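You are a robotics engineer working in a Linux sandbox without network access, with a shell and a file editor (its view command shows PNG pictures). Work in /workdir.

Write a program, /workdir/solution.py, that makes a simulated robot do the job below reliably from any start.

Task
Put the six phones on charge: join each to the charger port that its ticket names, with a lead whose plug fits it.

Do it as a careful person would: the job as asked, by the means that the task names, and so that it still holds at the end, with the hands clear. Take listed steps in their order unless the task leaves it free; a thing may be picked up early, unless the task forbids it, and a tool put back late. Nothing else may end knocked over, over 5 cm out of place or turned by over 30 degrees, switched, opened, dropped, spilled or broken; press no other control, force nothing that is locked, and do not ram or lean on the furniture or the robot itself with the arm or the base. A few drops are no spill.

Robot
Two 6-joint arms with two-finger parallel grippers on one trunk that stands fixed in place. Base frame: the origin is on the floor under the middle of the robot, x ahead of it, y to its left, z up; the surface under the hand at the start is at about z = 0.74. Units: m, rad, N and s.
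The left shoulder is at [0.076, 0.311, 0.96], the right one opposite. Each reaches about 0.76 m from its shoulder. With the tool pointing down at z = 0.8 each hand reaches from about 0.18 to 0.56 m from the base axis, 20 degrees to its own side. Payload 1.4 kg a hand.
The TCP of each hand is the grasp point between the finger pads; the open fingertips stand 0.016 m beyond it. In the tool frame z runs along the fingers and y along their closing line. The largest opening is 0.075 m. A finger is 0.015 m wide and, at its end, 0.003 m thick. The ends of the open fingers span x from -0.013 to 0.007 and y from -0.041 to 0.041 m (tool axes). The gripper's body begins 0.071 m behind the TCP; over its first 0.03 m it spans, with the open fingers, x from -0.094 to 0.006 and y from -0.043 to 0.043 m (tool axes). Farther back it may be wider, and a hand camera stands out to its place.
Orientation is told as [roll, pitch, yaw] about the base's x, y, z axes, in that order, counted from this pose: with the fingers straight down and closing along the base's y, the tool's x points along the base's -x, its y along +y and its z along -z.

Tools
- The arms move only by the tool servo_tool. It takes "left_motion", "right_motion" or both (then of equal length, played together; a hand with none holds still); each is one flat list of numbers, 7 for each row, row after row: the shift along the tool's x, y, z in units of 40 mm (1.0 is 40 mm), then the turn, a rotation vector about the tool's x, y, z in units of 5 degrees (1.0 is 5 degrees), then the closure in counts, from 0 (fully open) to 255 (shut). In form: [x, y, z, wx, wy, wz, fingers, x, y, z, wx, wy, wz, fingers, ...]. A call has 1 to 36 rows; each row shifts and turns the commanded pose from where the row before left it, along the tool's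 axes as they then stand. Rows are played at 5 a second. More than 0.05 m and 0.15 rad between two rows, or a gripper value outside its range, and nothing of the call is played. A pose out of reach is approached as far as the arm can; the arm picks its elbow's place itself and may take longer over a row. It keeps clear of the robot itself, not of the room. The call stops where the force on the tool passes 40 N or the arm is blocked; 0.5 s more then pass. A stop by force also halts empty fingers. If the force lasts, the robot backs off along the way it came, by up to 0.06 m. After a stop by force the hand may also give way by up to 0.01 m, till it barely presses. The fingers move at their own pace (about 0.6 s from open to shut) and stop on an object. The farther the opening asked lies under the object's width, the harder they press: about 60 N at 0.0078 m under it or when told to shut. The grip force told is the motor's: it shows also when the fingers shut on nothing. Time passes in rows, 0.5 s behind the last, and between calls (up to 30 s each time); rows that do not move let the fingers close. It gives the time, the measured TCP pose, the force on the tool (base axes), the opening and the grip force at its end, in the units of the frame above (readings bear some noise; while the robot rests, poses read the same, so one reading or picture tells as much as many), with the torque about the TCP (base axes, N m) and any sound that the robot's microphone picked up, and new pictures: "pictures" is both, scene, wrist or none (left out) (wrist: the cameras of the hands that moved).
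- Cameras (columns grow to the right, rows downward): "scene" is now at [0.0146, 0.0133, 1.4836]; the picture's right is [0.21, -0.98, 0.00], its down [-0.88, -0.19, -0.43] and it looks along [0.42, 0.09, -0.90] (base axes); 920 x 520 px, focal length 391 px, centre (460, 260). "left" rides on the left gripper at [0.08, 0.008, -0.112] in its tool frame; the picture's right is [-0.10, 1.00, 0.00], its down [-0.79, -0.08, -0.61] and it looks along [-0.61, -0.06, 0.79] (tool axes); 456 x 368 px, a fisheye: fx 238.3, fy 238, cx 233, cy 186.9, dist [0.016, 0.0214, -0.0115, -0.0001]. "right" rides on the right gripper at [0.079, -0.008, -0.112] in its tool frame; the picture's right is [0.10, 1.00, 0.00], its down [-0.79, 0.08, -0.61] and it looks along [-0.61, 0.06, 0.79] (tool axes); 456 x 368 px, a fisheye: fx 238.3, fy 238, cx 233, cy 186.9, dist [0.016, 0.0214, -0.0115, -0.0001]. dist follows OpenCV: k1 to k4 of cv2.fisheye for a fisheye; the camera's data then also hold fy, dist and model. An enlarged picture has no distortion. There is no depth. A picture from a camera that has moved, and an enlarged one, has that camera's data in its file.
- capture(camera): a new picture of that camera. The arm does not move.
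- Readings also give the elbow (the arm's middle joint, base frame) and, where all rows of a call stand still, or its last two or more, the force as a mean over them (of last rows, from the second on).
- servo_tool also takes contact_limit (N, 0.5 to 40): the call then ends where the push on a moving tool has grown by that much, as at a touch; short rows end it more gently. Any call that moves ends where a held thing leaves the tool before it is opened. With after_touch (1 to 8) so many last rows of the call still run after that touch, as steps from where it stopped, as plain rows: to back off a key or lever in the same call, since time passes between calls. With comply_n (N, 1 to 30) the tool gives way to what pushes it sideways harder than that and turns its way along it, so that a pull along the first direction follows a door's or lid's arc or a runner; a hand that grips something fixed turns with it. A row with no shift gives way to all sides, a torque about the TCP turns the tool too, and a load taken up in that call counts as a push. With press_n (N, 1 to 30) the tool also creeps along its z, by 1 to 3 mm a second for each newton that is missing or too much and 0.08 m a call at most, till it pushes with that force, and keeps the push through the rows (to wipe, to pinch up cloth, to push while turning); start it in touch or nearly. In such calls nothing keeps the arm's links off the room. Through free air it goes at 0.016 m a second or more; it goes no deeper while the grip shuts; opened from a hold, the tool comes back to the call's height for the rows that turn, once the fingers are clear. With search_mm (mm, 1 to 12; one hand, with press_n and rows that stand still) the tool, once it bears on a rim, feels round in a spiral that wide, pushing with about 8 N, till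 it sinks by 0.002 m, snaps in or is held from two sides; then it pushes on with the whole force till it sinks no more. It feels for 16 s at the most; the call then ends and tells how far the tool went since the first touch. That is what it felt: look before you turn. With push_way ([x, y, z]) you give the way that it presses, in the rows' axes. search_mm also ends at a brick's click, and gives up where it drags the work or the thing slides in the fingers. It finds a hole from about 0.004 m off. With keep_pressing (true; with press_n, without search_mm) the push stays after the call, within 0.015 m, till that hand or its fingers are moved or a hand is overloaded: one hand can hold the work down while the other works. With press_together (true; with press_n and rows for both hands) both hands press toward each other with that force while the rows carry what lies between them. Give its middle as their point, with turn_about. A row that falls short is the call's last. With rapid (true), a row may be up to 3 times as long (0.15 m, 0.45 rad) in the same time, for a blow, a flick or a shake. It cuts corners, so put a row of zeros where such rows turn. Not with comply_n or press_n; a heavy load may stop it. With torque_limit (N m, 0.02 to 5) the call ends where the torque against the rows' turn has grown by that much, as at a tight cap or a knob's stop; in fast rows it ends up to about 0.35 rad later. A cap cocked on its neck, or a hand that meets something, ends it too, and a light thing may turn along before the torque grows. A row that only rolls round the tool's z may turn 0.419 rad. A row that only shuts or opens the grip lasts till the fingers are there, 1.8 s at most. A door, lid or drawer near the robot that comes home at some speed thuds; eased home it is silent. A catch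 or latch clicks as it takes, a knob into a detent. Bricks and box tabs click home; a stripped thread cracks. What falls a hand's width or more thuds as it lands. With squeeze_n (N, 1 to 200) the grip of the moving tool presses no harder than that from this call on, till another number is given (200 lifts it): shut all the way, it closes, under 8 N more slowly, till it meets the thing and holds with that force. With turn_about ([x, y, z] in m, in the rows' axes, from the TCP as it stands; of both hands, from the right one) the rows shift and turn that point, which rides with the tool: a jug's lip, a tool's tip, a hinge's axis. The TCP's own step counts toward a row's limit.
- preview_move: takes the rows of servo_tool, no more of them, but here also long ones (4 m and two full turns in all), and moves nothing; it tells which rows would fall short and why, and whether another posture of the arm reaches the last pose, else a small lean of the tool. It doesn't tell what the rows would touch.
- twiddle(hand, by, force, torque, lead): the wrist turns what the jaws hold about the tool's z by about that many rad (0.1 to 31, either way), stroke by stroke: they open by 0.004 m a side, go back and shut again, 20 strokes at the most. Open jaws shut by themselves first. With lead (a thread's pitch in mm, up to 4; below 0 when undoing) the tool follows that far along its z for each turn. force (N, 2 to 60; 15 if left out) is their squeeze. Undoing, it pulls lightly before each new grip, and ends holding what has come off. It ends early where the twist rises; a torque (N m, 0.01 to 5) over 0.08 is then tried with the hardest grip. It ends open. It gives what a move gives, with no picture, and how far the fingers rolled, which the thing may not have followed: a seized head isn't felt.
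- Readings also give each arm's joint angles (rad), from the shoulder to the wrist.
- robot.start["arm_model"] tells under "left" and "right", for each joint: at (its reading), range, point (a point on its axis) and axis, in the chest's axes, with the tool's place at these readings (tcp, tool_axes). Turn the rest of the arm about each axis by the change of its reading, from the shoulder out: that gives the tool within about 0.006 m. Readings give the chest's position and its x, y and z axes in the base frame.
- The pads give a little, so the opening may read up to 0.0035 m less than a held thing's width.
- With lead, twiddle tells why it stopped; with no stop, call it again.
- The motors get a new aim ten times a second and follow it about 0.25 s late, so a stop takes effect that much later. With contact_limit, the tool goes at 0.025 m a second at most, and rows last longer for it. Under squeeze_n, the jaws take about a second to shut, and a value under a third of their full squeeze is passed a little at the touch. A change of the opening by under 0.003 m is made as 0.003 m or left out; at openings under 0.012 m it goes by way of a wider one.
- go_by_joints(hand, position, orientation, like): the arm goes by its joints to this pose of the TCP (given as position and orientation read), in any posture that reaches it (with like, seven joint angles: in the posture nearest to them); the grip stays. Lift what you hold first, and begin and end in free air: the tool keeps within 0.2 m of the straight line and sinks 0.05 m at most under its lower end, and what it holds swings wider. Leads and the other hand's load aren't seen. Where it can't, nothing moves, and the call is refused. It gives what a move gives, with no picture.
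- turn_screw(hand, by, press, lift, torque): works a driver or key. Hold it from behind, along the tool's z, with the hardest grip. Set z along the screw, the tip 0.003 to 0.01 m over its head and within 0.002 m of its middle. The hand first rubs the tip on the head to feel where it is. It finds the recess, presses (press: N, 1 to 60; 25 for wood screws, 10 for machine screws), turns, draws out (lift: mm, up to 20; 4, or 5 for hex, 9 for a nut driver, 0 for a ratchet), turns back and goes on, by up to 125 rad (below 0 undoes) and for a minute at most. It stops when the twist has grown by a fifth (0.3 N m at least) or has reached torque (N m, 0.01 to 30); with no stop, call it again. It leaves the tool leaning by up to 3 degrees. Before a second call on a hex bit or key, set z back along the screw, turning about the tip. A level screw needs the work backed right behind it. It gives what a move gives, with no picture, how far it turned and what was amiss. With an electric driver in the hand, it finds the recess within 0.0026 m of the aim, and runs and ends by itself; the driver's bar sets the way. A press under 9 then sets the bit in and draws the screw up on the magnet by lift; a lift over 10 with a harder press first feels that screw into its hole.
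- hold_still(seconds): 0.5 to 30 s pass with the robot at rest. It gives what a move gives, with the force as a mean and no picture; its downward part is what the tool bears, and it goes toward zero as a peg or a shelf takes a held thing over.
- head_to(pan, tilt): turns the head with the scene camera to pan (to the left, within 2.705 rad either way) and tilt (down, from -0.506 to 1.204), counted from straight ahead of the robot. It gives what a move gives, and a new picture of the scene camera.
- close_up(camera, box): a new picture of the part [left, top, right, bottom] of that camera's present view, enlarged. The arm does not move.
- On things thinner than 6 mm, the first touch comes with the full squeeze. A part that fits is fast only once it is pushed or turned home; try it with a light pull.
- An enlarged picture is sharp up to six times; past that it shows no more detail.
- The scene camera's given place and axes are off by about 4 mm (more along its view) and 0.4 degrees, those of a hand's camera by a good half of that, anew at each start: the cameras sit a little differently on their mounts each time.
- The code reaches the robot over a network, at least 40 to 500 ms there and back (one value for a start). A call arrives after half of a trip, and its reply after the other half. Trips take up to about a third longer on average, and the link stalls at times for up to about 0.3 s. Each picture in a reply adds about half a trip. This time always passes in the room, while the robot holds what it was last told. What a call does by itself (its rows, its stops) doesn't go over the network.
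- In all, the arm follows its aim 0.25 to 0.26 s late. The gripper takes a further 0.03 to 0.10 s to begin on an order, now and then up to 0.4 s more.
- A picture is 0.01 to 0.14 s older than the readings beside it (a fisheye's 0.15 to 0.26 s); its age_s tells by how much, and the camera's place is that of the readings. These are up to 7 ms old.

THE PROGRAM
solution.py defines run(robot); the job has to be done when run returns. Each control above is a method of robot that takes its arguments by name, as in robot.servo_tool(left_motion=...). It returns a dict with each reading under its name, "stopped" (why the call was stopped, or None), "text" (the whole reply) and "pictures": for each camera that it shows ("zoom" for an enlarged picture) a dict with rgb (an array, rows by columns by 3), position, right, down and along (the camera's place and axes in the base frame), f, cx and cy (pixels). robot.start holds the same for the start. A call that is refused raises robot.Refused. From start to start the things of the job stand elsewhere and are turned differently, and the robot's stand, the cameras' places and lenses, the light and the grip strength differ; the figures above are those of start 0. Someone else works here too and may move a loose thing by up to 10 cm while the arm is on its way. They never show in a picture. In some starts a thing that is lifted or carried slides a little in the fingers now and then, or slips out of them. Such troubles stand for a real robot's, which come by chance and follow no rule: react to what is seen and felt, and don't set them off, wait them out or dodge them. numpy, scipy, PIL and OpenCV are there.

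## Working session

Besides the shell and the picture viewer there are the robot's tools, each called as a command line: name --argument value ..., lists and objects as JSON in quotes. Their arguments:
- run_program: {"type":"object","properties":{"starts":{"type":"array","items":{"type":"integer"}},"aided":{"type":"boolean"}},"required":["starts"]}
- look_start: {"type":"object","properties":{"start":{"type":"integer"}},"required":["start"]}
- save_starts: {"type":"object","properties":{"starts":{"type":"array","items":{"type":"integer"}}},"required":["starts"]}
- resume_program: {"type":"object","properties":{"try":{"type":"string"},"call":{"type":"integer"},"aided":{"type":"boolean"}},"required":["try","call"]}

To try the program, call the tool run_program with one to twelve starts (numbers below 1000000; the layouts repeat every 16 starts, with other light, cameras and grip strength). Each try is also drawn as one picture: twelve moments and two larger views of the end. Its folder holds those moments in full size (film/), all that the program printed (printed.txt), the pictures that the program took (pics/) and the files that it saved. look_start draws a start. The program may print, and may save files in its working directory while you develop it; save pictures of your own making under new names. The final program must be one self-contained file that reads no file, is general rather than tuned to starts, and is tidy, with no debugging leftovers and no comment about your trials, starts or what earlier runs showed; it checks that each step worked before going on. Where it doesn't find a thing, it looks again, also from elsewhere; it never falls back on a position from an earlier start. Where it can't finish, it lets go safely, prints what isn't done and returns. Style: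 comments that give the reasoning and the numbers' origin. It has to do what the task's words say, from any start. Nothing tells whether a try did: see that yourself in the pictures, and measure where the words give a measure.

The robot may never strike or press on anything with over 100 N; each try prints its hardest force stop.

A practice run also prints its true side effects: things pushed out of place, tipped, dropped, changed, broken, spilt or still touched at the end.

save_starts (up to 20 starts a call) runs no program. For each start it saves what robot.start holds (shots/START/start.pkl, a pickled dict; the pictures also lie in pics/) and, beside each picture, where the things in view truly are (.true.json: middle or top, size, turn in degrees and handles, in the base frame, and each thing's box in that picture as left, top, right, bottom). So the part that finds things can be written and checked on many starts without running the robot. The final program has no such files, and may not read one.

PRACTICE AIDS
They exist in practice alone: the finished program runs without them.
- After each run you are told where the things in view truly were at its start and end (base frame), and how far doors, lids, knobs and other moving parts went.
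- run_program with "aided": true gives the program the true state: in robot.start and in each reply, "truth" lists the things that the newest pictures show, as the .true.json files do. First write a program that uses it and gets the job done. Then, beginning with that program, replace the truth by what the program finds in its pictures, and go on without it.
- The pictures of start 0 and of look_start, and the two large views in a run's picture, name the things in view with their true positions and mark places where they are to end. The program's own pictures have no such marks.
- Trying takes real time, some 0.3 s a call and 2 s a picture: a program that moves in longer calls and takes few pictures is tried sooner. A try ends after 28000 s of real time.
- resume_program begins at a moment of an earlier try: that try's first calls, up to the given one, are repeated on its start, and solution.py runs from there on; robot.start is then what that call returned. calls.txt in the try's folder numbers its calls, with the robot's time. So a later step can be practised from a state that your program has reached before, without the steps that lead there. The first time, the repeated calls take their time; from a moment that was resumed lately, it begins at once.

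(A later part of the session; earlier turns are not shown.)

```bash
cd /workdir; cat > dev/ev.py <<'E'
import sys,re
for run in sys.argv[1:]:
    print('==',run); cur=''
    for line in open(run+'/printed.txt'):
        m=re.match(r'\[(\d+)\] (\w+)(.*)',line)
        if not m:
            if line.strip() and not line.startswith(' '): cur+='\n'+line.strip()[:150]
            continue
        n,k,r=m.groups()
        if k=='MOVE': cur+=f'\n[{n}]'+r.replace(' plug','').replace(' from the left','').replace('charger ','')
        elif k=='RESULT': cur+=' '+('HIT' if 'True' in r else 'miss')
        elif k=='heard' and 'snap' not in r: cur+=f' <{n}{r}>'
        elif k in('SETBACK','DONE','NOTE'): cur+=f' {k}[{n}]{r[:90]}'
        elif k=='stopped': cur+=f' STOP[{n}]'+('force' if 'force' in r else r[:70])
    print(cur[1:])
E
python3 dev/ev.py runs/025_start*
```

```text
== runs/025_start0
[9] {'black': 'phone 2 from the left', 'white': 'phone 4 from the left', 'teal': 'phone 1 from the left', 'pink': 'phone 3 from the left', 'brown': 'p
[37]    option black wide plug 2 0 clutter 49 total 12.1
[37]    option black pin plug 1 0 clutter 41 total 111.8
[37]    option white small plug 2 0 clutter 0 total 2.2
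[37]    option white wide plug 1 0 clutter 2 total 1.2
[37]    option teal small plug 1 0 clutter 26 total 11.3
[37]    option teal wide plug 2 0 clutter 33 total 12.3
[37]    option pink wide plug 3 0 clutter 11 total 13.4
[37]    option pink small plug 1 0 clutter 4 total 1.4
[37]    option brown pin plug 0 0 clutter 7 total 0.4
[37]    option brown wide plug 1 0 clutter 4 total 1.4
[37]    option yellow small plug 0 0 clutter 4 total 0.1
[37]    option yellow wide plug 2 0 clutter 19 total 12.1
[37] yellow small [ -45. -228.    3.] -22 phone 5 ['right'] HIT
[74]    option black wide plug 2 0 clutter 51 total 12.1
[74]    option black pin plug 1 0 clutter 33 total 111.8
[74]    option white small plug 2 0 clutter 0 total 2.2
[74]    option white wide plug 1 0 clutter 2 total 1.2
[74]    option teal small plug 1 0 clutter 25 total 11.3
[74]    option teal wide plug 2 0 clutter 34 total 12.3
[74]    option pink wide plug 3 0 clutter 12 total 13.4
[74]    option pink small plug 1 0 clutter 4 total 1.4
[74]    option brown pin plug 0 0 clutter 8 total 0.4
[74]    option brown wide plug 1 0 clutter 4 total 1.4
[74]    option yellow wide plug 2 3 clutter 18 total 13.6
[74] brown pin [-133. -152.    4.] -12 phone 6 ['right'] HIT
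[111]    option black wide plug 2 0 clutter 51 total 12.1
[111]    option black pin plug 1 0 clutter 38 total 111.8
[111]    option white small plug 1 0 clutter 1 total 1.2
[111]    option white wide plug 1 0 clutter 2 total 1.2
[111]    option teal small plug 1 0 clutter 26 total 11.3
[111]    option teal wide plug 2 0 clutter 33 total 12.3
[111]    option pink small plug 1 0 clutter 5 total 1.4
[111]    option pink wide plug 3 0 clutter 11 total 13.4
[111]    option brown wide plug 1 3 clutter 10 total 12.9
[111]    option yellow wide plug 2 2 clutter 19 total 13.1
[111] white wide [-57. -40.   5.] -15 port 1 ['left'] HIT
[148]    option black wide plug 1 0 clutter 51 total 11.1
[148]    option black pin plug 1 0 clutter 46 total 111.8
[148]    option white small plug 1 3 clutter 1 total 2.7
[148]    option teal small plug 1 0 clutter 25 total 11.3
[148]    option teal wide plug 2 0 clutter 34 total 12.3
[148]    option pink small plug 1 0 clutter 4 total 1.4
[148]    option pink wide plug 2 0 clutter 76 total 12.4
[148]    option brown wide plug 1 2 clutter 11 total 12.4
[148]    option yellow wide plug 1 2 clutter 20 total 12.1
[148] pink small [-131.   26.    4.] -31 phone 3 ['left'] HIT
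[185]    option black wide plug 0 0 clutter 52 total 10.1
[185]    option black pin plug 1 0 clutter 44 total 111.8
[185]    option white small plug 1 2 clutter 7 total 2.3
[185]    option teal small plug 1 0 clutter 33 total 11.3
[185]    option teal wide plug 1 0 clutter 33 total 11.3
[185]    option pink wide plug 2 1 clutter 23 total 12.8
[185]    option brown wide plug 0 2 clutter 11 total 11.4
[185]    option yellow wide plug 1 2 clutter 19 total 12.1
[185] white small [-80. -66.   4.] -43 phone 4 ['right'] HIT
[222]    option black wide plug 0 0 clutter 49 total 10.1
[222]    option black pin plug 1 0 clutter 40 total 111.8
[222]    option teal small plug 1 0 clutter 26 total 11.3
[222]    option teal wide plug 1 0 clutter 33 total 11.3
[222]    option pink wide plug 1 0 clutter 24 total 11.3
[222]    option brown wide plug 0 1 clutter 17 total 10.9
[222]    option yellow wide plug 0 1 clutter 119 total 10.6
[222] black wide [-32. 322.   4.] -8 port 4 ['left'] HIT
[259]    option black pin plug 1 3 clutter 24 total 12.6
[259]    option teal wide plug 1 0 clutter 119 total 11.2
[259]    option teal small plug 0 0 clutter 32 total 10.2
[259]    option pink wide plug 1 0 clutter 22 total 11.1
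[259]    option brown wide plug 1 1 clutter 26 total 11.9
[259]    option yellow wide plug 0 1 clutter 115 total 10.6
[259] teal small [-70. 183.   3.] 35 phone 1 ['left'] HIT
[296]    option black pin plug 1 2 clutter 30 total 12.1
[296]    option teal wide plug 1 2 clutter 44 total 12.2
[296]    option pink wide plug 1 0 clutter 21 total 11.1
[296]    option brown wide plug 1 1 clutter 41 total 11.9
[296]    option yellow wide plug 0 1 clutter 117 total 10.6
[296] yellow wide [ -31. -189.    5.] -21 port 5 ['right'] HIT
[333]    option black pin plug 1 2 clutter 26 total 12.1
[333]    option teal wide plug 1 2 clutter 41 total 12.2
[333]    option pink wide plug 1 0 clutter 29 total 11.1
[333]    option brown wide plug 1 0 clutter 27 total 11.4
[333] pink wide [-41.  53.   5.] -50 port 6 ['left'] SETBACK[345] out of reach
[353]    option black pin plug 1 2 clutter 26 total 12.1
[353]    option teal wide plug 1 2 clutter 42 total 12.2
[353]    option pink wide plug 1 0 clutter 46 total 13.1
[353]    option brown wide plug 1 0 clutter 38 total 11.4
[353] brown wide [-124. -115.    5.] 26 port 3 ['right', 'left'] SETBACK[365] out of reach
[373]    option black pin plug 1 2 clutter 26 total 12.1
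[373]    option teal wide plug 1 2 clutter 43 total 12.2
[373]    option pink wide plug 1 0 clutter 46 total 13.1
[373]    option brown wide plug 1 0 clutter 25 total 13.4
[373] black pin [-33. 272.   4.] 44 phone 2 ['left'] miss HIT
[430]    option teal wide plug 1 1 clutter 106 total 11.8
[430]    option pink wide plug 1 0 clutter 58 total 13.1
[430]    option brown wide plug 1 0 clutter 24 total 13.4
[430] teal wide [-100.  176.    5.] -71 port 2 ['left'] HIT
[467]    option pink wide plug 1 0 clutter 207 total 13.1
[467]    option brown wide plug 1 0 clutter 23 total 13.4
[467] pink wide [-36.  55.   5.] -47 port 6 ['left'] SETBACK[479] out of reach STOP[480]force
Traceback (most recent call last):
sol.Setback: out of reach
During handling of the above exception, another exception occurred:
Traceback (most recent call last):
sol.Setback: the arm was stopped
== runs/025_start1
[9] {'black': 'phone 2 from the left', 'white': 'phone 4 from the left', 'teal': 'phone 1 from the left', 'pink': 'phone 3 from the left', 'brown': 'p
[37]    option black pin plug 1 0 clutter 8 total 1.3
[37]    option black wide plug 2 0 clutter 10 total 2.4
[37]    option white small plug 2 0 clutter 1 total 2.4
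[37]    option white wide plug 1 0 clutter 2 total 1.3
[37]    option teal small plug 0 0 clutter 22 total 10.4
[37]    option teal wide plug 0 0 clutter 35 total 10.4
[37]    option pink wide plug 0 0 clutter 9 total 0.2
[37]    option pink small plug 3 0 clutter 10 total 3.2
[37]    option brown pin plug 1 0 clutter 23 total 11.4
[37]    option brown wide plug 1 0 clutter 7 total 1.4
[37]    option yellow wide plug 1 0 clutter 10 total 11.3
[37]    option yellow small plug 1 0 clutter 25 total 11.3
[37] pink wide [-51. 155.   5.] -3 port 6 ['left'] SETBACK[49] out of reach
[57]    option black pin plug 1 0 clutter 8 total 1.3
[57]    option black wide plug 2 0 clutter 9 total 2.4
[57]    option white small plug 2 0 clutter 2 total 2.4
[57]    option white wide plug 1 0 clutter 2 total 1.3
[57]    option teal wide plug 0 0 clutter 33 total 10.4
[57]    option teal small plug 0 0 clutter 22 total 10.4
[57]    option pink small plug 3 0 clutter 12 total 13.2
[57]    option pink wide plug 0 0 clutter 6 total 2.2
[57]    option brown pin plug 1 0 clutter 22 total 11.4
[57]    option brown wide plug 1 0 clutter 7 total 1.4
[57]    option yellow wide plug 1 0 clutter 9 total 1.3
[57]    option yellow small plug 1 0 clutter 26 total 11.3
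[57] yellow wide [ -84. -260.    5.] -8 port 5 ['right'] HIT
[94]    option black pin plug 1 0 clutter 8 total 1.3
[94]    option black wide plug 2 0 clutter 10 total 12.4
[94]    option white small plug 2 0 clutter 3 total 2.4
[94]    option white wide plug 1 0 clutter 2 total 1.3
[94]    option teal small plug 0 0 clutter 20 total 10.4
[94]    option teal wide plug 0 0 clutter 36 total 10.4
[94]    option pink wide plug 0 0 clutter 7 total 2.2
[94]    option pink small plug 3 0 clutter 9 total 3.2
[94]    option brown pin plug 1 0 clutter 19 total 11.4
[94]    option brown wide plug 1 0 clutter 6 total 1.4
[94]    option yellow small plug 0 2 clutter 21 total 11.3
[94] white wide [-95.   2.   5.] -17 port 1 ['left'] HIT
[131]    option black pin plug 1 0 clutter 8 total 1.3
[131]    option black wide plug 1 0 clutter 9 total 1.4
[131]    option white small plug 2 1 clutter 2 total 2.8
[131]    option teal small plug 0 0 clutter 22 total 10.4
[131]    option teal wide plug 0 0 clutter 32 total 10.4
[131]    option pink wide plug 1 0 clutter 7 total 3.2
[131]    option pink small plug 3 0 clutter 22 total 13.2
[131]    option brown pin plug 1 0 clutter 16 total 11.4
[131]    option brown wide plug 0 0 clutter 6 total 0.4
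[131]    option yellow small plug 0 2 clutter 19 total 11.3
[131] brown wide [-122. -151.    5.] 18 port 3 ['right'] SETBACK[143] out of reach
[151]    option black pin plug 1 0 clutter 8 total 1.3
[151]    option black wide plug 1 0 clutter 10 total 1.4
[151]    option white small plug 2 1 clutter 3 total 2.8
[151]    option teal small plug 0 0 clutter 22 total 10.4
[151]    option teal wide plug 0 0 clutter 33 total 10.4
[151]    option pink wide plug 1 0 clutter 8 total 3.2
[151]    option pink small plug 3 0 clutter 20 total 13.2
[151]    option brown wide plug 0 0 clutter 5 total 2.4
[151]    option brown pin plug 1 0 clutter 23 total 11.3
[151]    option yellow small plug 0 2 clutter 9 total 1.3
[151] yellow small [ -83. -302.    3.] -20 phone 5 ['right'] HIT
[188]    option black pin plug 1 0 clutter 8 total 1.3
[188]    option black wide plug 1 0 clutter 10 total 11.4
[188]    option white small plug 2 1 clutter 2 total 2.8
[188]    option teal small plug 0 0 clutter 22 total 10.4
[188]    option teal wide plug 0 0 clutter 33 total 10.4
[188]    option pink wide plug 1 0 clutter 6 total 3.2
[188]    option pink small plug 3 0 clutter 21 total 13.2
[188]    option brown pin plug 0 0 clutter 26 total 10.3
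[188]    option brown wide plug 0 0 clutter 5 total 2.4
[188] black pin [-101.  246.    4.] 28 phone 2 ['left'] HIT
[223]    option black wide plug 1 4 clutter 18 total 13.4
[223]    option white small plug 2 1 clutter 2 total 2.8
[223]    option teal wide plug 0 0 clutter 41 total 10.4
[223]    option teal small plug 0 0 clutter 24 total 10.4
[223]    option pink wide plug 1 0 clutter 6 total 3.2
[223]    option pink small plug 3 0 clutter 20 total 13.2
[223]    option brown pin plug 0 0 clutter 26 total 10.3
[223]    option brown wide plug 0 0 clutter 6 total 2.4
[223] brown wide [-122. -153.    5.] 15 port 3 ['right', 'left'] SETBACK[235] out of reach
[243]    option black wide plug 1 4 clutter 19 total 13.4
[243]    option white small plug 2 1 clutter 2 total 2.8
[243]    option teal wide plug 0 0 clutter 41 total 10.4
[243]    option teal small plug 0 0 clutter 23 total 10.4
[243]    option pink wide plug 1 0 clutter 6 total 3.2
[243]    option pink small plug 3 0 clutter 19 total 13.2
[243]    option brown pin plug 0 0 clutter 25 total 10.3
[243]    option brown wide plug 0 0 clutter 5 total 4.4
[243] white small [-103.  -40.    3.] -10 phone 4 ['right'] HIT
[280]    option black wide plug 0 4 clutter 19 total 12.4
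[280]    option teal wide plug 0 0 clutter 40 total 10.4
[280]    option teal small plug 0 0 clutter 23 total 10.4
[280]    option pink wide plug 0 0 clutter 6 total 2.2
[280]    option pink small plug 3 0 clutter 23 total 13.2
[280]    option brown pin plug 0 0 clutter 27 total 10.3
[280]    option brown wide plug 0 0 clutter 8 total 4.4
[280] pink wide [-53. 156.   5.] -2 port 6 ['left'] SETBACK[292] out of reach
[300]    option black wide plug 0 4 clutter 20 total 12.4
[300]    option teal wide plug 0 0 clutter 40 total 10.4
[300]    option teal small plug 0 0 clutter 27 total 10.4
[300]    option pink wide plug 0 0 clutter 8 total 4.2
[300]    option pink small plug 3 0 clutter 23 total 13.2
[300]    option brown pin plug 0 0 clutter 30 total 10.3
[300]    option brown wide plug 0 0 clutter 10 total 4.4
[300] pink wide [-54. 156.   5.] -2 port 6 ['left'] DONE[300] 5
T 305.89750957489014
== runs/025_start2
[9] {'black': 'phone 2 from the left', 'white': 'phone 4 from the left', 'teal': 'phone 1 from the left', 'pink': 'phone 3 from the left', 'brown': 'p
[37]    option black wide plug 2 0 clutter 50 total 12.3
[37]    option black pin plug 1 0 clutter 2 total 101.7
[37]    option white small plug 1 0 clutter 1 total 1.3
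[37]    option white wide plug 2 0 clutter 3 total 2.3
[37]    option teal wide plug 1 0 clutter 6 total 1.3
[37]    option teal small plug 1 0 clutter 1 total 1.3
[37]    option pink small plug 2 0 clutter 1 total 2.3
[37]    option pink wide plug 1 0 clutter 7 total 1.3
[37]    option brown pin plug 0 0 clutter 27 total 10.2
[37]    option brown wide plug 1 0 clutter 26 total 11.3
[37]    option yellow small plug 2 0 clutter 12 total 12.5
[37]    option yellow wide plug 1 0 clutter 65 total 11.4
[37] teal small [-86. 169.   3.] 9 phone 1 ['left'] miss HIT
[94]    option black wide plug 2 0 clutter 88 total 12.3
[94]    option black pin plug 1 0 clutter 1 total 101.6
[94]    option white small plug 1 0 clutter 2 total 1.3
[94]    option white wide plug 2 0 clutter 3 total 2.3
[94]    option teal wide plug 1 3 clutter 44 total 12.8
[94]    option pink small plug 0 0 clutter 1 total 0.3
[94]    option pink wide plug 1 0 clutter 10 total 1.3
[94]    option brown pin plug 0 0 clutter 29 total 10.2
[94]    option brown wide plug 1 0 clutter 26 total 11.3
[94]    option yellow small plug 2 0 clutter 12 total 12.5
[94]    option yellow wide plug 1 0 clutter 67 total 11.4
[94] pink small [-94.  68.   3.] -3 phone 3 ['left'] HIT
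[131]    option black wide plug 2 0 clutter 88 total 12.3
[131]    option black pin plug 1 0 clutter 0 total 101.6
[131]    option white wide plug 1 0 clutter 3 total 1.3
[131]    option white small plug 1 0 clutter 3 total 1.3
[131]    option teal wide plug 0 2 clutter 43 total 11.3
[131]    option pink wide plug 1 2 clutter 32 total 12.2
[131]    option brown pin plug 0 0 clutter 29 total 10.2
[131]    option brown wide plug 1 0 clutter 26 total 11.3
[131]    option yellow small plug 2 0 clutter 11 total 12.5
[131]    option yellow wide plug 2 0 clutter 67 total 12.4
[131] white wide [-79.  -6.   5.] -22 port 1 ['left'] HIT
[168]    option black wide plug 1 0 clutter 87 total 11.3
[168]    option black pin plug 1 0 clutter 0 total 101.6
[168]    option white small plug 1 0 clutter 9 total 1.3
[168]    option teal wide plug 0 2 clutter 43 total 11.3
[168]    option pink wide plug 1 1 clutter 41 total 11.7
[168]    option brown pin plug 0 0 clutter 28 total 10.2
[168]    option brown wide plug 0 0 clutter 26 total 10.3
[168]    option yellow small plug 2 0 clutter 11 total 12.5
[168]    option yellow wide plug 1 0 clutter 67 total 11.4
[168] white small [-93. -44.   4.] -37 phone 4 ['right'] HIT
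[205]    option black wide plug 0 0 clutter 82 total 10.3
[205]    option black pin plug 1 0 clutter 1 total 101.6
[205]    option teal wide plug 0 2 clutter 43 total 11.3
[205]    option pink wide plug 0 0 clutter 32 total 10.2
[205]    option brown pin plug 0 0 clutter 27 total 10.2
[205]    option brown wide plug 0 0 clutter 26 total 10.3
[205]    option yellow small plug 2 0 clutter 12 total 12.5
[205]    option yellow wide plug 0 0 clutter 65 total 10.4
[205] pink wide [-64. 113.   5.] -36 port 6 ['left'] SETBACK[217] out of reach
[225]    option black wide plug 0 0 clutter 85 total 10.3
[225]    option black pin plug 1 0 clutter 1 total 101.6
[225]    option teal wide plug 0 2 clutter 42 total 11.3
[225]    option pink wide plug 0 0 clutter 28 total 12.2
[225]    option brown pin plug 0 0 clutter 27 total 10.2
[225]    option brown wide plug 0 0 clutter 25 total 10.3
[225]    option yellow small plug 2 0 clutter 11 total 12.5
[225]    option yellow wide plug 0 0 clutter 68 total 10.4
[225] brown pin [ -66. -236.    4.] 33 phone 6 ['right'] HIT
[262]    option black wide plug 0 0 clutter 82 total 10.3
[262]    option black pin plug 1 0 clutter 0 total 101.6
[262]    option teal wide plug 0 2 clutter 43 total 11.3
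[262]    option pink wide plug 0 0 clutter 29 total 12.2
[262]    option brown wide plug 0 2 clutter 33 total 11.3
[262]    option yellow wide plug 0 0 clutter 81 total 10.4
[262]    option yellow small plug 1 0 clutter 15 total 11.5
[262] black wide [-77. 326.   5.] -32 port 4 ['left'] SETBACK[266] the black wide plug is not where it was seen
[270]    option black wide plug 0 0 clutter 85 total 12.3
[270]    option black pin plug 1 0 clutter 1 total 101.6
[270]    option teal wide plug 0 2 clutter 43 total 11.3
[270]    option pink wide plug 0 0 clutter 28 total 12.2
[270]    option brown wide plug 0 2 clutter 34 total 11.3
[270]    option yellow wide plug 0 0 clutter 81 total 10.4
[270]    option yellow small plug 1 0 clutter 14 total 11.5
[270] yellow wide [-132. -265.    5.] -20 port 5 ['right'] HIT
[307]    option black wide plug 0 0 clutter 80 total 12.3
[307]    option black pin plug 1 0 clutter 0 total 101.6
[307]    option teal wide plug 0 2 clutter 42 total 11.3
[307]    option pink wide plug 0 0 clutter 29 total 12.2
[307]    option brown wide plug 0 1 clutter 34 total 10.6
[307]    option yellow small plug 1 1 clutter 17 total 12.0
[307] brown wide [ -27. -213.    5.] 25 port 3 ['right'] SETBACK[319] out of reach
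[327]    option black wide plug 0 0 clutter 81 total 12.3
[327]    option black pin plug 1 0 clutter 0 total 101.6
[327]    option teal wide plug 0 2 clutter 42 total 11.3
[327]    option pink wide plug 0 0 clutter 28 total 12.2
[327]    option brown wide plug 0 1 clutter 32 total 12.6
[327]    option yellow small plug 1 1 clutter 16 total 12.0
[327] teal wide [-82. 215.   4.] -49 port 2 ['left'] HIT
[364]    option black wide plug 0 0 clutter 44 total 12.3
[364]    option black pin plug 0 0 clutter 6 total 100.7
[364]    option pink wide plug 0 0 clutter 35 total 12.2
[364]    option brown wide plug 0 1 clutter 32 total 12.6
[364]    option yellow small plug 1 1 clutter 15 total 12.0
[364] yellow small [-142. -307.    3.] -15 phone 5 ['right'] HIT
[401]    option black wide plug 0 0 clutter 44 total 12.3
[401]    option black pin plug 0 0 clutter 6 total 100.7
[401]    option pink wide plug 0 0 clutter 34 total 12.2
[401]    option brown wide plug 0 0 clutter 29 total 12.1
[401] brown wide [ -23. -217.    5.] 27 port 3 ['right'] SETBACK[413] out of reach
[421]    option black wide plug 0 0 clutter 45 total 12.3
[421]    option black pin plug 0 0 clutter 1 total 100.7
[421]    option pink wide plug 0 0 clutter 35 total 12.2
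[421]    option brown wide plug 0 0 clutter 31 total 14.1
[421] pink wide [-64. 114.   5.] -28 port 6 ['left'] SETBACK[433] out of reach
[441]    option black wide plug 0 0 clutter 39 total 12.3
[441]    option black pin plug 0 0 clutter 5 total 100.7
[441]    option pink wide plug 0 0 clutter 36 total 14.2
[441]    option brown wide plug 0 0 clutter 29 total 14.1
[441] black wide [-85. 331.   4.] -34 port 4 ['left'] <454 pop> HIT
[478]    option black pin plug 0 1 clutter 13 total 10.7
[478]    option pink wide plug 0 0 clutter 15 total 14.1
[478]    option brown wide plug 0 0 clutter 26 total 14.1
[478] black pin [-73. 253.   4.] 49 phone 2 ['left'] miss miss HIT
[556]    option pink wide plug 0 0 clutter 15 total 14.1
[556]    option brown wide plug 0 0 clutter 26 total 14.1
[556] brown wide [ -23. -219.    5.] 36 port 3 ['right'] DONE[556] 10
T 596.526976108551
== runs/025_start3
[9] {'black': 'phone 2 from the left', 'white': 'phone 4 from the left', 'teal': 'phone 1 from the left', 'pink': 'phone 3 from the left', 'brown': 'p
[37]    option black pin plug 0 0 clutter 45 total 10.1
[37]    option black wide plug 1 0 clutter 43 total 11.2
[37]    option white small plug 0 0 clutter 2 total 0.2
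[37]    option white wide plug 1 0 clutter 7 total 1.2
[37]    option teal wide plug 2 0 clutter 28 total 12.3
[37]    option teal small plug 2 0 clutter 31 total 12.3
[37]    option pink wide plug 1 0 clutter 2 total 1.4
[37]    option pink small plug 2 0 clutter 1 total 2.3
[37]    option brown pin plug 0 0 clutter 2 total 0.6
[37]    option brown wide plug 2 0 clutter 5 total 2.5
[37]    option yellow wide plug 2 0 clutter 16 total 12.5
[37]    option yellow small plug 1 0 clutter 40 total 11.4
[37] white small [-66. -65.   3.] -16 phone 4 ['right'] HIT
[74]    option black pin plug 0 0 clutter 43 total 10.1
[74]    option black wide plug 2 0 clutter 42 total 12.2
[74]    option white wide plug 1 4 clutter 5 total 3.2
[74]    option teal small plug 2 0 clutter 33 total 12.3
[74]    option teal wide plug 2 0 clutter 29 total 12.3
[74]    option pink wide plug 0 0 clutter 2 total 0.4
[74]    option pink small plug 2 0 clutter 1 total 2.3
[74]    option brown pin plug 0 0 clutter 3 total 0.6
[74]    option brown wide plug 2 0 clutter 89 total 12.5
[74]    option yellow wide plug 1 0 clutter 14 total 11.5
[74]    option yellow small plug 1 0 clutter 40 total 11.4
[74] pink wide [-117.   66.    5.] 13 port 6 ['right', 'left'] HIT
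[111]    option black pin plug 0 0 clutter 43 total 10.1
[111]    option black wide plug 2 0 clutter 42 total 12.2
[111]    option white wide plug 0 3 clutter 8 total 1.7
[111]    option teal wide plug 1 0 clutter 27 total 11.3
[111]    option teal small plug 2 0 clutter 31 total 12.3
[111]    option pink small plug 2 2 clutter 10 total 13.3
[111]    option brown pin plug 0 0 clutter 3 total 0.6
[111]    option brown wide plug 2 0 clutter 71 total 12.5
[111]    option yellow wide plug 1 0 clutter 15 total 11.5
[111]    option yellow small plug 1 0 clutter 40 total 11.4
[111] brown pin [-173. -144.    4.] -30 phone 6 ['right'] HIT
[148]    option black pin plug 0 0 clutter 42 total 10.1
[148]    option black wide plug 2 0 clutter 41 total 12.2
[148]    option white wide plug 0 2 clutter 7 total 1.2
[148]    option teal wide plug 1 0 clutter 27 total 11.3
[148]    option teal small plug 2 0 clutter 33 total 12.3
[148]    option pink small plug 2 2 clutter 17 total 113.3
[148]    option brown wide plug 2 3 clutter 4 total 4.0
[148]    option yellow wide plug 1 0 clutter 15 total 11.5
[148]    option yellow small plug 1 0 clutter 40 total 11.4
[148] white wide [-45. -23.   5.] -19 port 1 ['left'] HIT
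[185]    option black pin plug 0 0 clutter 41 total 10.1
[185]    option black wide plug 0 0 clutter 40 total 10.2
[185]    option teal wide plug 1 0 clutter 26 total 11.3
[185]    option teal small plug 2 0 clutter 30 total 12.3
[185]    option pink small plug 2 1 clutter 97 total 12.8
[185]    option brown wide plug 0 2 clutter 111 total 11.5
[185]    option yellow wide plug 0 0 clutter 13 total 10.5
[185]    option yellow small plug 1 0 clutter 40 total 11.4
[185] black pin [-44. 331.   4.] 1 phone 2 ['left'] HIT
[222]    option black wide plug 0 3 clutter 35 total 11.7
[222]    option teal small plug 1 0 clutter 33 total 11.3
[222]    option teal wide plug 1 0 clutter 27 total 11.3
[222]    option pink small plug 2 1 clutter 97 total 12.8
[222]    option brown wide plug 0 2 clutter 113 total 11.5
[222]    option yellow wide plug 0 0 clutter 14 total 10.5
[222]    option yellow small plug 1 0 clutter 40 total 11.4
[222] yellow wide [-137. -231.    5.] 33 port 5 ['right'] HIT
[259]    option black wide plug 0 3 clutter 40 total 11.7
[259]    option teal wide plug 1 0 clutter 26 total 11.3
[259]    option teal small plug 1 0 clutter 30 total 11.3
[259]    option pink small plug 2 2 clutter 98 total 13.3
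[259]    option brown wide plug 0 1 clutter 64 total 11.0
[259]    option yellow small plug 0 1 clutter 11 total 10.7
[259] yellow small [ -74. -296.    3.] -13 phone 5 ['right'] HIT
[296]    option black wide plug 0 3 clutter 39 total 11.7
[296]    option teal wide plug 1 0 clutter 24 total 11.3
[296]    option teal small plug 1 0 clutter 30 total 11.3
[296]    option pink small plug 2 2 clutter 97 total 13.3
[296]    option brown wide plug 0 0 clutter 42 total 10.5
[296] brown wide [-136.  -80.    5.] 1 port 3 ['right', 'left'] SETBACK[308] out of reach
[316]    option black wide plug 0 3 clutter 39 total 11.7
[316]    option teal wide plug 1 0 clutter 26 total 11.3
[316]    option teal small plug 1 0 clutter 29 total 11.3
[316]    option pink small plug 2 2 clutter 98 total 13.3
[316]    option brown wide plug 0 0 clutter 12 total 12.5
[316] teal wide [-76. 179.   5.] -23 port 2 ['left'] HIT
[353]    option black wide plug 0 2 clutter 36 total 11.2
[353]    option teal small plug 1 1 clutter 1 total 1.7
[353]    option pink small plug 1 2 clutter 161 total 12.3
[353]    option brown wide plug 0 0 clutter 11 total 12.5
[353] teal small [-55. 128.   3.] 41 phone 1 ['left'] miss HIT
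[410]    option black wide plug 0 1 clutter 40 total 10.7
[410]    option pink small plug 0 1 clutter 103 total 10.8
[410]    option brown wide plug 0 0 clutter 11 total 12.5
[410] black wide [-47. 372.   5.] 2 port 4 ['left'] miss HIT
[467]    option pink small plug 0 1 clutter 177 total 10.8
[467]    option brown wide plug 0 0 clutter 11 total 12.5
[467] pink small [-99.  66.   4.] 60 phone 3 ['left'] miss miss miss miss SETBACK[561] the pink small plug does not go into phone 3 from the left
[569]    option pink small plug 0 1 clutter 136 total 12.8
[569]    option brown wide plug 0 0 clutter 99 total 12.5
[569] brown wide [-162.   20.    5.] 60 port 3 ['right'] SETBACK[581] out of reach
[589]    option pink small plug 0 1 clutter 181 total 12.8
[589]    option brown wide plug 1 0 clutter 21 total 15.5
[589] pink small [-88.  59.   4.] -6 phone 3 ['left'] miss HIT
[646]    option brown wide plug 0 0 clutter 119 total 14.5
[646] brown wide [-149.   41.    4.] 65 port 3 ['right'] DONE[646] 11
T 751.362752199173
```

```bash
cd /workdir; sed -i "s/if line.strip() and not line.startswith(' '): cur+=/if line.strip() and not line.startswith((' ','[')): cur+=/" dev/ev.py; cat dev/mont.py; python3 dev/mont.py -c 2 v/a.png $(ls runs/025_start3/ov/*_plan.jpg | sed -n '1p;4p;6p;8p;11p;13p;14p;16p')
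```

```text
import sys,os
from PIL import Image, ImageDraw
def mont(files,out,cols=3,size=None):
    ims=[]
    for f in files:
        im=Image.open(f).convert('RGB')
        if im.width==456 and f.endswith('png'): im=im.rotate(180)
        if size: im=im.resize((size,int(size*im.height/im.width)),Image.LANCZOS)
        ImageDraw.Draw(im).text((3,3),os.path.basename(f),fill=(255,255,0))
        ims.append(im)
    w=max(i.width for i in ims);h=max(i.height for i in ims)
    W=Image.new('RGB',(w*min(cols,len(ims)),h*((len(ims)+cols-1)//cols)))
    for k,i in enumerate(ims): W.paste(i,((k%cols)*w,(k//cols)*h))
    W.save(out)
if __name__=='__main__':
    a=sys.argv[1:]; cols=3;size=None
    while a[0][0]=='-':
        if a[0]=='-c': cols=int(a[1])
        if a[0]=='-s': size=int(a[1])
        a=a[2:]
    mont(a[1:],a[0],cols,size=size)
```

View /workdir/v/a.png

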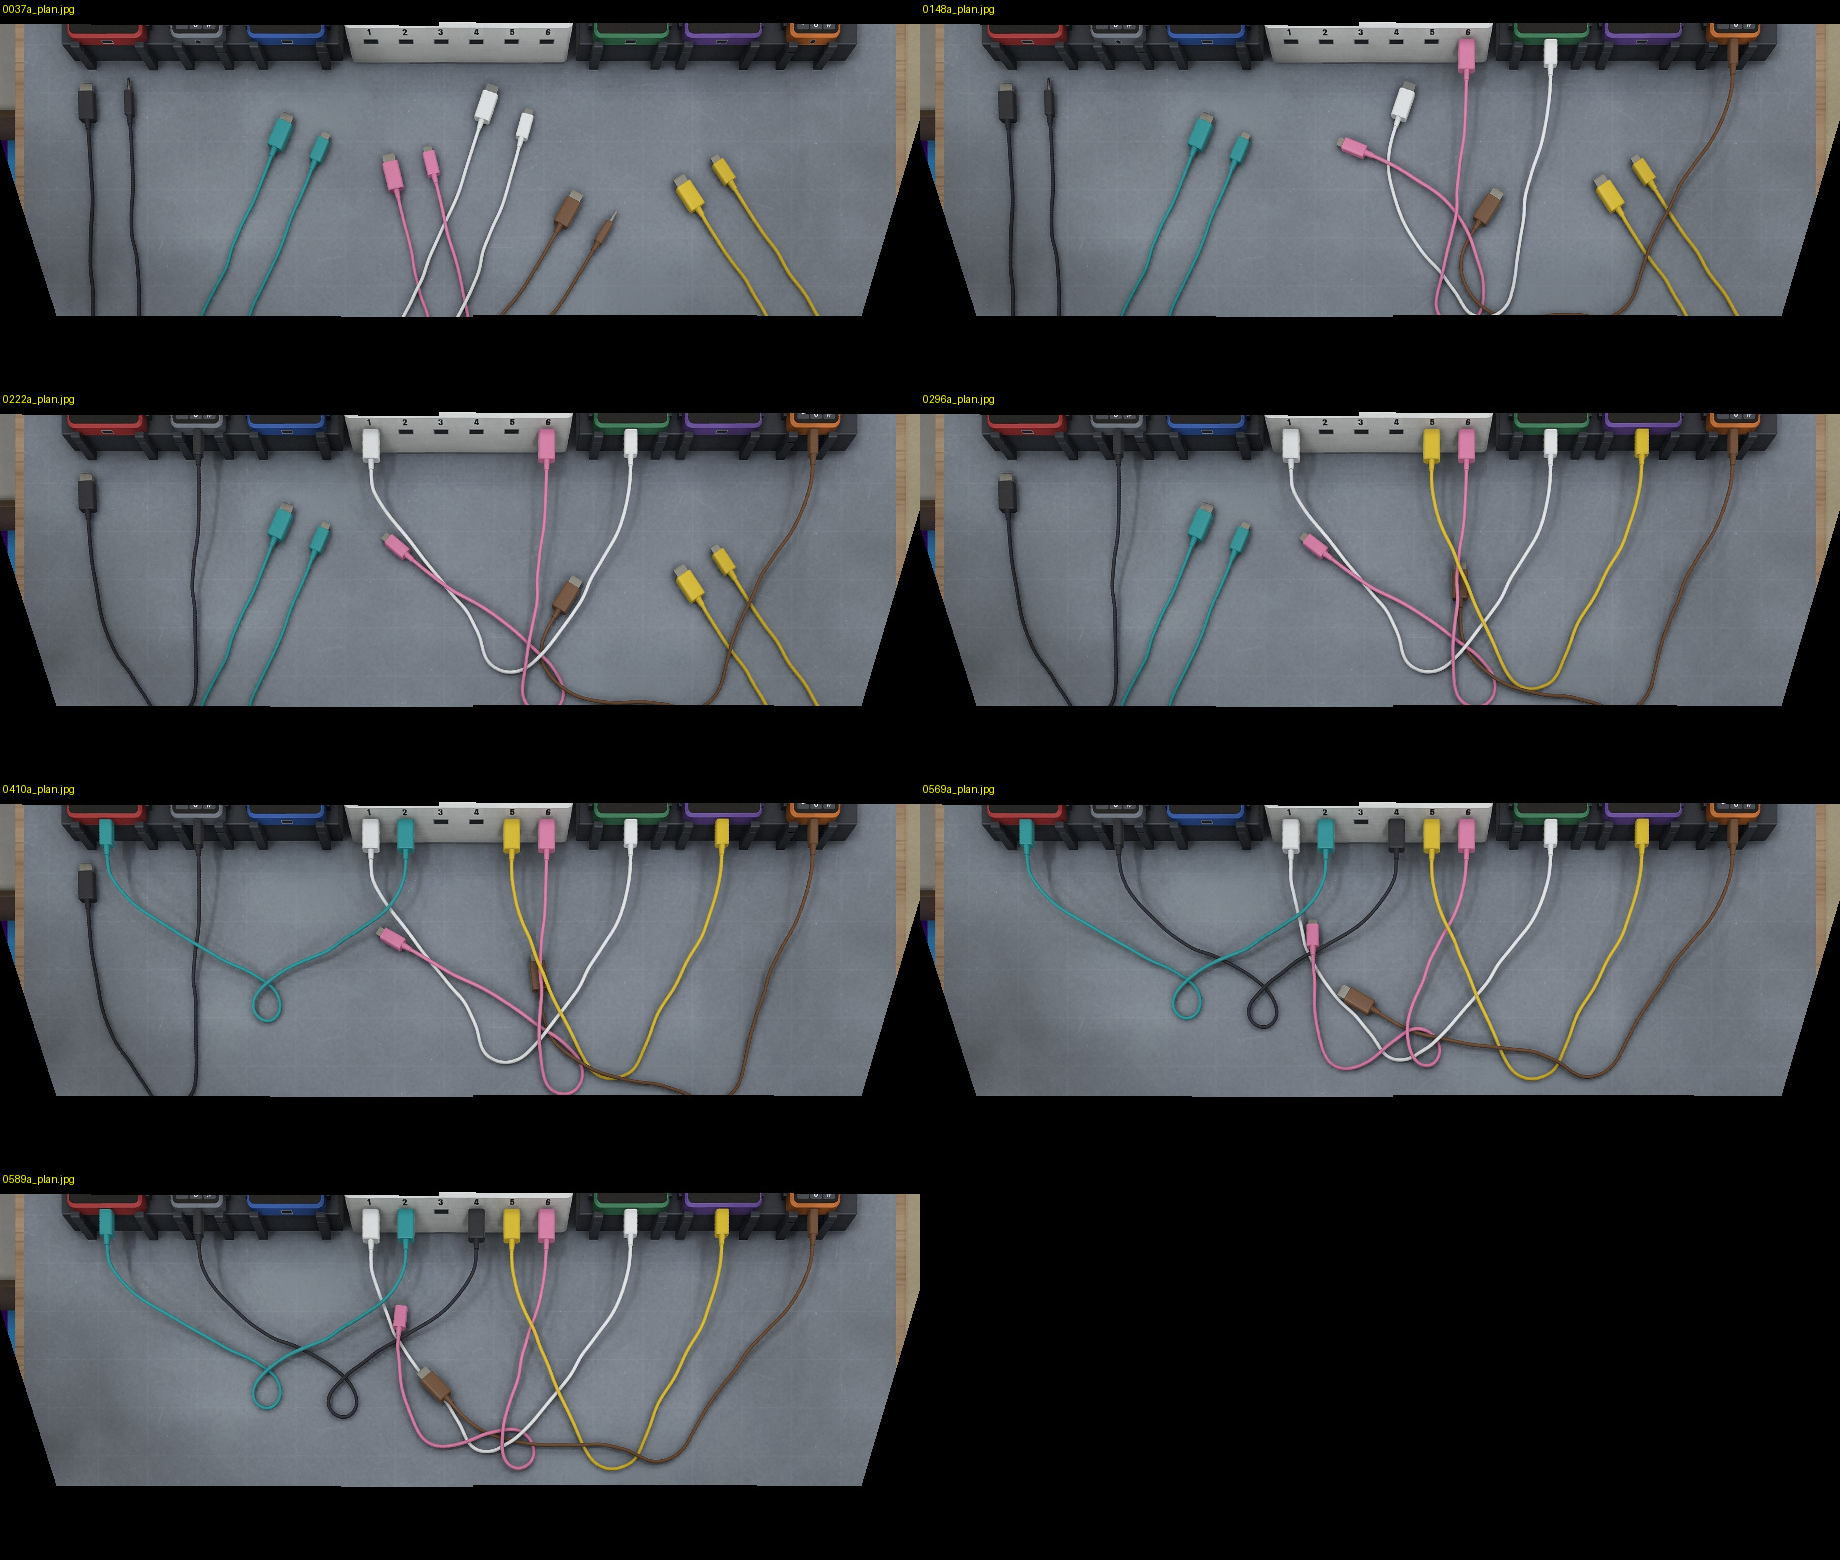

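```bash
cd /workdir; cat > dev/att.py <<'E'
import sys,re,numpy as np
def vec(s): return [float(v) for v in re.search(r'\[([^\]]*)\]',s)[1].split()]
for run in sys.argv[1:]:
    for line in open(run+'/printed.txt'):
        m=re.match(r'\[(\d+)\] (\w+)(.*)',line)
        if not m: continue
        n,k,r=m.groups()
        if k=='MOVE': w=r.split(); name=w[0][:3]+' '+w[1][:3]+' '+re.search(r'(port|phone) \d',r)[0].replace('phone ','ph').replace('port ','c')+' '+r.split("['")[-1][0]
        elif k=='before': S=[]
        elif k=='scrub': S.append(vec(r))
        elif k=='RESULT':
            S=np.array(S); f=vec(r)
            print(run[-2:],n.rjust(4),name.ljust(14),'HIT ' if 'True' in r else 'miss','end %5.1f %4.1f %4.1f'%tuple(f),'| z',' '.join('%.1f'%v for v in S[:,2]),'| y %.1f %.1f'%(np.median(S[::2,1]),np.median(S[1::2,1]) if len(S)>1 else 0),'| x %.1f %.1f'%(S[:2,0].mean(),S[-2:,0].mean()))
E
python3 dev/att.py runs/025_start*
```

```text
t0   66 yel sma ph5 r  HIT  end   6.4  0.6 -0.3 | z -1.5 -0.8 -0.5 0.8 0.5 0.7 1.2 1.3 1.4 | y 2.5 -1.9 | x 0.7 1.1
t0  103 bro pin ph6 r  HIT  end  13.5 -0.9  2.7 | z -0.7 -1.0 -0.4 -0.6 2.9 2.2 3.1 3.0 3.4 | y 3.0 -1.8 | x 0.4 3.4
t0  140 whi wid c1 l   HIT  end   9.4  0.3  0.4 | z 0.3 0.2 0.9 0.2 1.1 0.4 1.1 0.8 1.4 | y 2.3 -1.6 | x 1.6 2.1
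t0  177 pin sma ph3 l  HIT  end   6.9 -1.0  2.2 | z -1.1 -1.5 -0.9 -0.7 -0.6 2.2 1.4 2.0 1.6 | y 2.0 -2.2 | x 1.3 1.3
t0  214 whi sma ph4 r  HIT  end   5.9 -0.9  0.3 | z 0.1 0.6 0.0 0.8 0.1 0.9 0.7 1.1 1.3 | y 2.5 -1.9 | x 0.2 0.2
t0  251 bla wid c4 l   HIT  end   9.9  0.9  0.0 | z 0.1 0.2 0.8 0.1 1.1 0.3 1.0 0.4 1.0 | y 2.2 -1.3 | x 1.8 2.0
t0  288 tea sma ph1 l  HIT  end   6.3 -1.4  0.5 | z -0.4 0.3 -0.3 0.2 0.2 1.4 1.4 1.5 1.9 | y 2.2 -2.4 | x 0.6 0.5
t0  325 yel wid c5 r   HIT  end  10.0 -1.3 -0.2 | z 0.0 0.8 0.0 0.6 0.1 0.8 0.4 0.9 1.0 | y 1.5 -2.3 | x 2.6 2.3
t0  402 bla pin ph2 l  miss end   8.3  0.3  1.6 | z -1.4 -1.2 -1.0 -0.7 0.0 0.0 0.5 0.6 4.9 | y 2.1 -3.3 | x -0.3 1.6
t0  422 bla pin ph2 l  HIT  end  13.0  0.8  3.3 | z -1.8 -1.8 -1.7 -1.3 -1.0 -0.9 -0.4 0.2 5.5 4.6 | y 2.5 -2.6 | x -0.3 2.8
t0  459 tea wid c2 l   HIT  end   7.4  0.3  0.4 | z -1.4 -2.0 -1.2 -2.0 -1.1 -0.9 -0.3 0.1 1.5 | y 1.9 -1.8 | x -1.5 -0.2
t1   86 yel wid c5 r   HIT  end  10.6 -1.0 -0.6 | z -0.0 -0.0 -1.1 0.7 -0.2 0.8 -0.2 1.5 -0.3 | y 1.7 -2.2 | x 2.0 2.3
t1  123 whi wid c1 l   HIT  end   9.9 -0.1  0.1 | z -1.1 -0.9 -0.2 0.1 0.8 1.0 1.2 1.4 1.1 | y 2.5 -2.0 | x 1.1 2.5
t1  180 yel sma ph5 r  HIT  end   9.0 -0.4  0.6 | z 0.9 1.4 0.6 1.3 1.0 1.2 1.4 1.3 1.8 | y 3.1 -1.9 | x 2.9 2.2
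t1  215 bla pin ph2 l  HIT  end  14.8 -2.1  1.2 | z -1.5 -1.4 -0.9 -0.8 0.6 1.3 3.6 | y 2.6 -3.3 | x 1.4 3.7
t1  272 whi sma ph4 r  HIT  end   6.9  0.2 -0.0 | z -0.6 0.1 -0.6 0.3 1.0 1.9 1.5 1.6 2.2 | y 2.7 -1.9 | x 0.8 1.4
t2   66 tea sma ph1 l  miss end  -0.5 -2.2 -0.8 | z -1.2 -1.3 -0.8 -0.5 0.0 -0.3 -0.1 0.2 0.5 | y 1.6 -3.0 | x 0.1 0.5
t2   86 tea sma ph1 l  HIT  end   6.0  1.0  0.3 | z -1.9 -1.0 -1.3 -0.4 -0.3 0.4 1.8 1.9 2.0 1.9 | y 2.9 -1.9 | x -0.4 0.5
t2  123 pin sma ph3 l  HIT  end   6.2 -0.2  0.7 | z -0.8 -1.8 -0.3 -0.8 0.1 -0.1 0.4 1.2 1.5 | y 1.4 -2.9 | x 0.2 0.7
t2  160 whi wid c1 l   HIT  end   9.2 -0.4 -0.1 | z -0.4 -1.1 0.7 0.4 0.7 1.0 0.9 1.2 0.8 | y 2.3 -1.5 | x 0.7 1.6
t2  197 whi sma ph4 r  HIT  end   5.4 -0.4 -0.1 | z -1.7 -1.0 -1.5 -0.9 -0.7 -0.5 -0.2 0.1 0.7 | y 2.7 -1.0 | x -0.7 -0.5
t2  254 bro pin ph6 r  HIT  end  13.5 -0.8  3.3 | z -1.8 -0.6 -0.5 0.1 0.1 3.2 3.0 3.4 3.5 | y 3.1 -2.0 | x 0.6 3.1
t2  299 yel wid c5 r   HIT  end   8.1 -1.2  0.3 | z 0.1 0.6 -0.2 0.7 -0.2 0.6 -0.1 0.9 0.2 | y 1.9 -2.0 | x 0.3 0.7
t2  356 tea wid c2 l   HIT  end   9.7  1.2  0.7 | z -0.2 0.0 1.1 0.6 1.8 0.9 1.8 0.6 1.9 | y 2.3 -1.6 | x 0.4 1.5
t2  393 yel sma ph5 r  HIT  end   6.9 -0.9  0.8 | z -1.4 -0.8 -0.4 -0.2 0.7 0.7 1.2 1.1 1.4 | y 1.9 -2.7 | x 0.9 1.4
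t2  470 bla wid c4 l   HIT  end   9.4  0.7 -0.2 | z -0.3 -1.3 -1.6 -1.1 -1.9 -0.2 1.3 0.7 1.5 | y 2.0 -1.9 | x 1.1 1.6
t2  507 bla pin ph2 l  miss end  -0.8 -0.5 -4.0 | z -1.4 -1.4 -0.8 -0.7 -0.1 0.0 0.2 0.3 0.8 | y 2.5 -2.8 | x -0.5 -0.2
t2  527 bla pin ph2 l  miss end  -0.2  0.7 -6.1 | z -1.6 -1.6 -0.5 -0.8 -0.2 -0.2 -0.2 0.1 0.3 0.8 | y 2.1 -3.0 | x -0.4 -0.1
t2  548 bla pin ph2 l  HIT  end  12.7 -1.1  1.5 | z -0.7 -1.4 -0.9 -0.7 -0.6 -0.1 -0.3 0.0 0.1 1.1 4.5 | y 3.1 -2.9 | x -0.4 0.7
t3   66 whi sma ph4 r  HIT  end   6.3 -0.6  0.8 | z -0.3 0.5 0.1 0.5 0.5 0.4 0.9 0.8 1.3 | y 2.6 -1.3 | x 0.7 1.0
t3  103 pin wid c6 r   HIT  end   9.8 -0.9 -0.7 | z -0.8 0.3 -0.7 0.2 -0.3 0.3 -0.1 0.4 0.2 | y 2.1 -2.3 | x 1.7 1.8
t3  140 bro pin ph6 r  HIT  end  13.6  0.1  1.4 | z -0.2 -0.1 -0.1 1.0 1.4 1.8 2.8 3.1 3.3 | y 3.3 -1.7 | x 0.6 2.9
t3  177 whi wid c1 l   HIT  end   9.8 -1.9  0.2 | z 0.6 -0.1 1.3 0.9 1.0 0.7 1.1 1.3 1.3 | y 2.4 -1.6 | x 2.4 2.8
t3  214 bla pin ph2 l  HIT  end  14.1 -3.0  3.9 | z 0.8 2.3 2.1 2.5 2.6 2.6 3.0 3.1 3.2 | y 1.6 -3.5 | x 2.6 3.5
t3  251 yel wid c5 r   HIT  end   9.8 -0.9 -0.3 | z -0.2 -0.8 -1.5 0.1 -0.7 0.2 0.4 0.4 0.5 | y 0.9 -2.8 | x 1.4 2.2
t3  288 yel sma ph5 r  HIT  end   6.4 -0.5  0.2 | z -1.4 -0.6 -0.7 0.7 0.7 1.4 1.2 1.4 1.9 | y 2.1 -2.5 | x 0.2 0.9
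t3  345 tea wid c2 l   HIT  end  10.2  0.3  0.3 | z 0.0 -0.8 -0.0 0.8 1.5 1.5 1.6 1.7 1.5 | y 2.4 -1.6 | x 1.1 2.5
t3  382 tea sma ph1 l  miss end   0.2 -1.6 -0.6 | z -1.0 -0.1 -0.6 0.1 0.1 0.0 0.5 0.6 1.1 | y 0.9 -3.2 | x 0.8 1.0
t3  402 tea sma ph1 l  HIT  end   6.1  1.1  0.9 | z -1.0 -0.3 -0.9 -0.1 -0.4 0.0 1.1 1.6 2.2 1.9 | y 2.0 -2.9 | x 0.3 0.9
t3  439 bla wid c4 l   miss end   6.8  0.8  3.1 | z -0.4 -0.3 -1.2 -1.9 -0.7 4.8 4.6 3.4 4.5 | y 1.4 -1.5 | x 1.2 3.0
t3  459 bla wid c4 l   HIT  end   9.4  0.7  0.8 | z -1.1 -2.2 -3.0 -0.9 0.5 1.2 2.3 1.6 2.1 1.1 | y 1.6 -2.4 | x 0.8 2.2
t3  496 pin sma ph3 l  miss end   0.8 -0.4 -2.5 | z -3.6 -4.6 -2.9 -2.6 -2.0 -1.4 1.1 1.4 1.3 | y 1.3 -2.4 | x -3.5 1.8
t3  516 pin sma ph3 l  miss end  -3.9  0.5 -4.8 | z -3.2 -4.6 -3.3 -3.0 -2.9 -2.7 -2.4 -2.1 -1.9 -1.7 | y 1.1 -3.2 | x -3.6 -2.6
t3  537 pin sma ph3 l  miss end   0.1 -0.5 -2.5 | z -3.5 -4.3 -2.9 -3.6 -2.6 -2.3 -2.2 -1.1 -1.3 -0.5 4.2 | y 1.4 -3.0 | x -3.7 -0.3
t3  559 pin sma ph3 l  miss end   0.8 -1.3 -2.0 | z -3.7 -4.8 -3.7 -3.5 -3.2 -2.2 -2.2 -1.6 -1.4 -0.8 -1.0 3.8 | y 1.7 -3.7 | x -3.5 -0.6
t3  618 pin sma ph3 l  miss end  -1.1 -0.5 -2.7 | z -2.2 -2.6 -1.7 -1.4 -1.2 -0.5 -0.3 0.1 0.1 | y 2.3 -2.0 | x -0.5 -0.1
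t3  638 pin sma ph3 l  HIT  end   5.6 -0.6  1.1 | z -1.1 -1.8 -0.9 -1.1 -0.8 -0.4 -0.2 3.7 3.1 2.9 | y 1.7 -3.2 | x -0.6 0.1
```

```bash
cd /workdir; ls runs/025_start3/ov | awk -F'[a-z]_' '$1>=467 && $1<=500' | tr '\n' ' '; python3 dev/mont.py -c 4 v/a.png $(ls runs/025_start3/ov/* | awk -F/ '{n=substr($4,1,4)+0} n>=470 && n<=498' | head -12); grep -E '^\[(47[0-9]|48[0-5])\]' runs/025_start3/printed.txt | cut -c1-170
```

```text
0467a_plan.jpg 0470a_loc.jpg 0471a_plug.jpg 0473a_plug.jpg 0478a_plug.jpg 0481a_plug.jpg 0483a_loc.jpg 0485a_loc.jpg 0485a_plug.jpg 0497a_loc.jpg 0500a_plug.jpg [470] locate left at [-108.   49.   53.] n 149 share 0.96 d [1.3  1.48 0.55] [ 0.15 -0.19  0.57] sig [1.27 1.26 1.  ]
[471] see pink small plug share 0.86 [-2.15 -0.51  0.26  0.23  2.94 -1.73]
[473] see pink small plug share 0.87 [ 0.04  0.87  0.16  0.31  1.32 -0.04]
[476] down [ 0.36 -1.18 -1.29  0.47  0.06 -0.1 ] z 0.9320307151926528
[477] grip 11.0
[478] in hand share 0.98 [ 1.7   0.13  0.28  0.42  0.4  -0.5 ] sd [1.23 0.18 0.45 1.58 0.9  0.87]
[481] in hand share 0.71 [ 0.05  0.04 -0.01  0.5  -0.12 -0.15] sd [1.22 0.17 0.46 1.42 0.99 0.85]
[483] locate left at [-43. 160.  39.] n 97 share 1.00 d [-0.14 -1.4   0.07] [-0.03 -0.05 -0.24] sig [1.16 1.07 1.13]
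[485] locate left at [-34. 165.  37.] n 25 share 1.00 d [ 0.01 -0.94  0.15] [-0.05 -0.04 -0.12] sig [1.1  0.93 1.1 ]
[485] in hand share 0.69 [-0.11  0.02  0.05  0.19 -0.75 -0.07] sd [1.22 0.17 0.47 1.32 1.01 0.82]
[485] before [-7.28 -0.79 -3.95]
```

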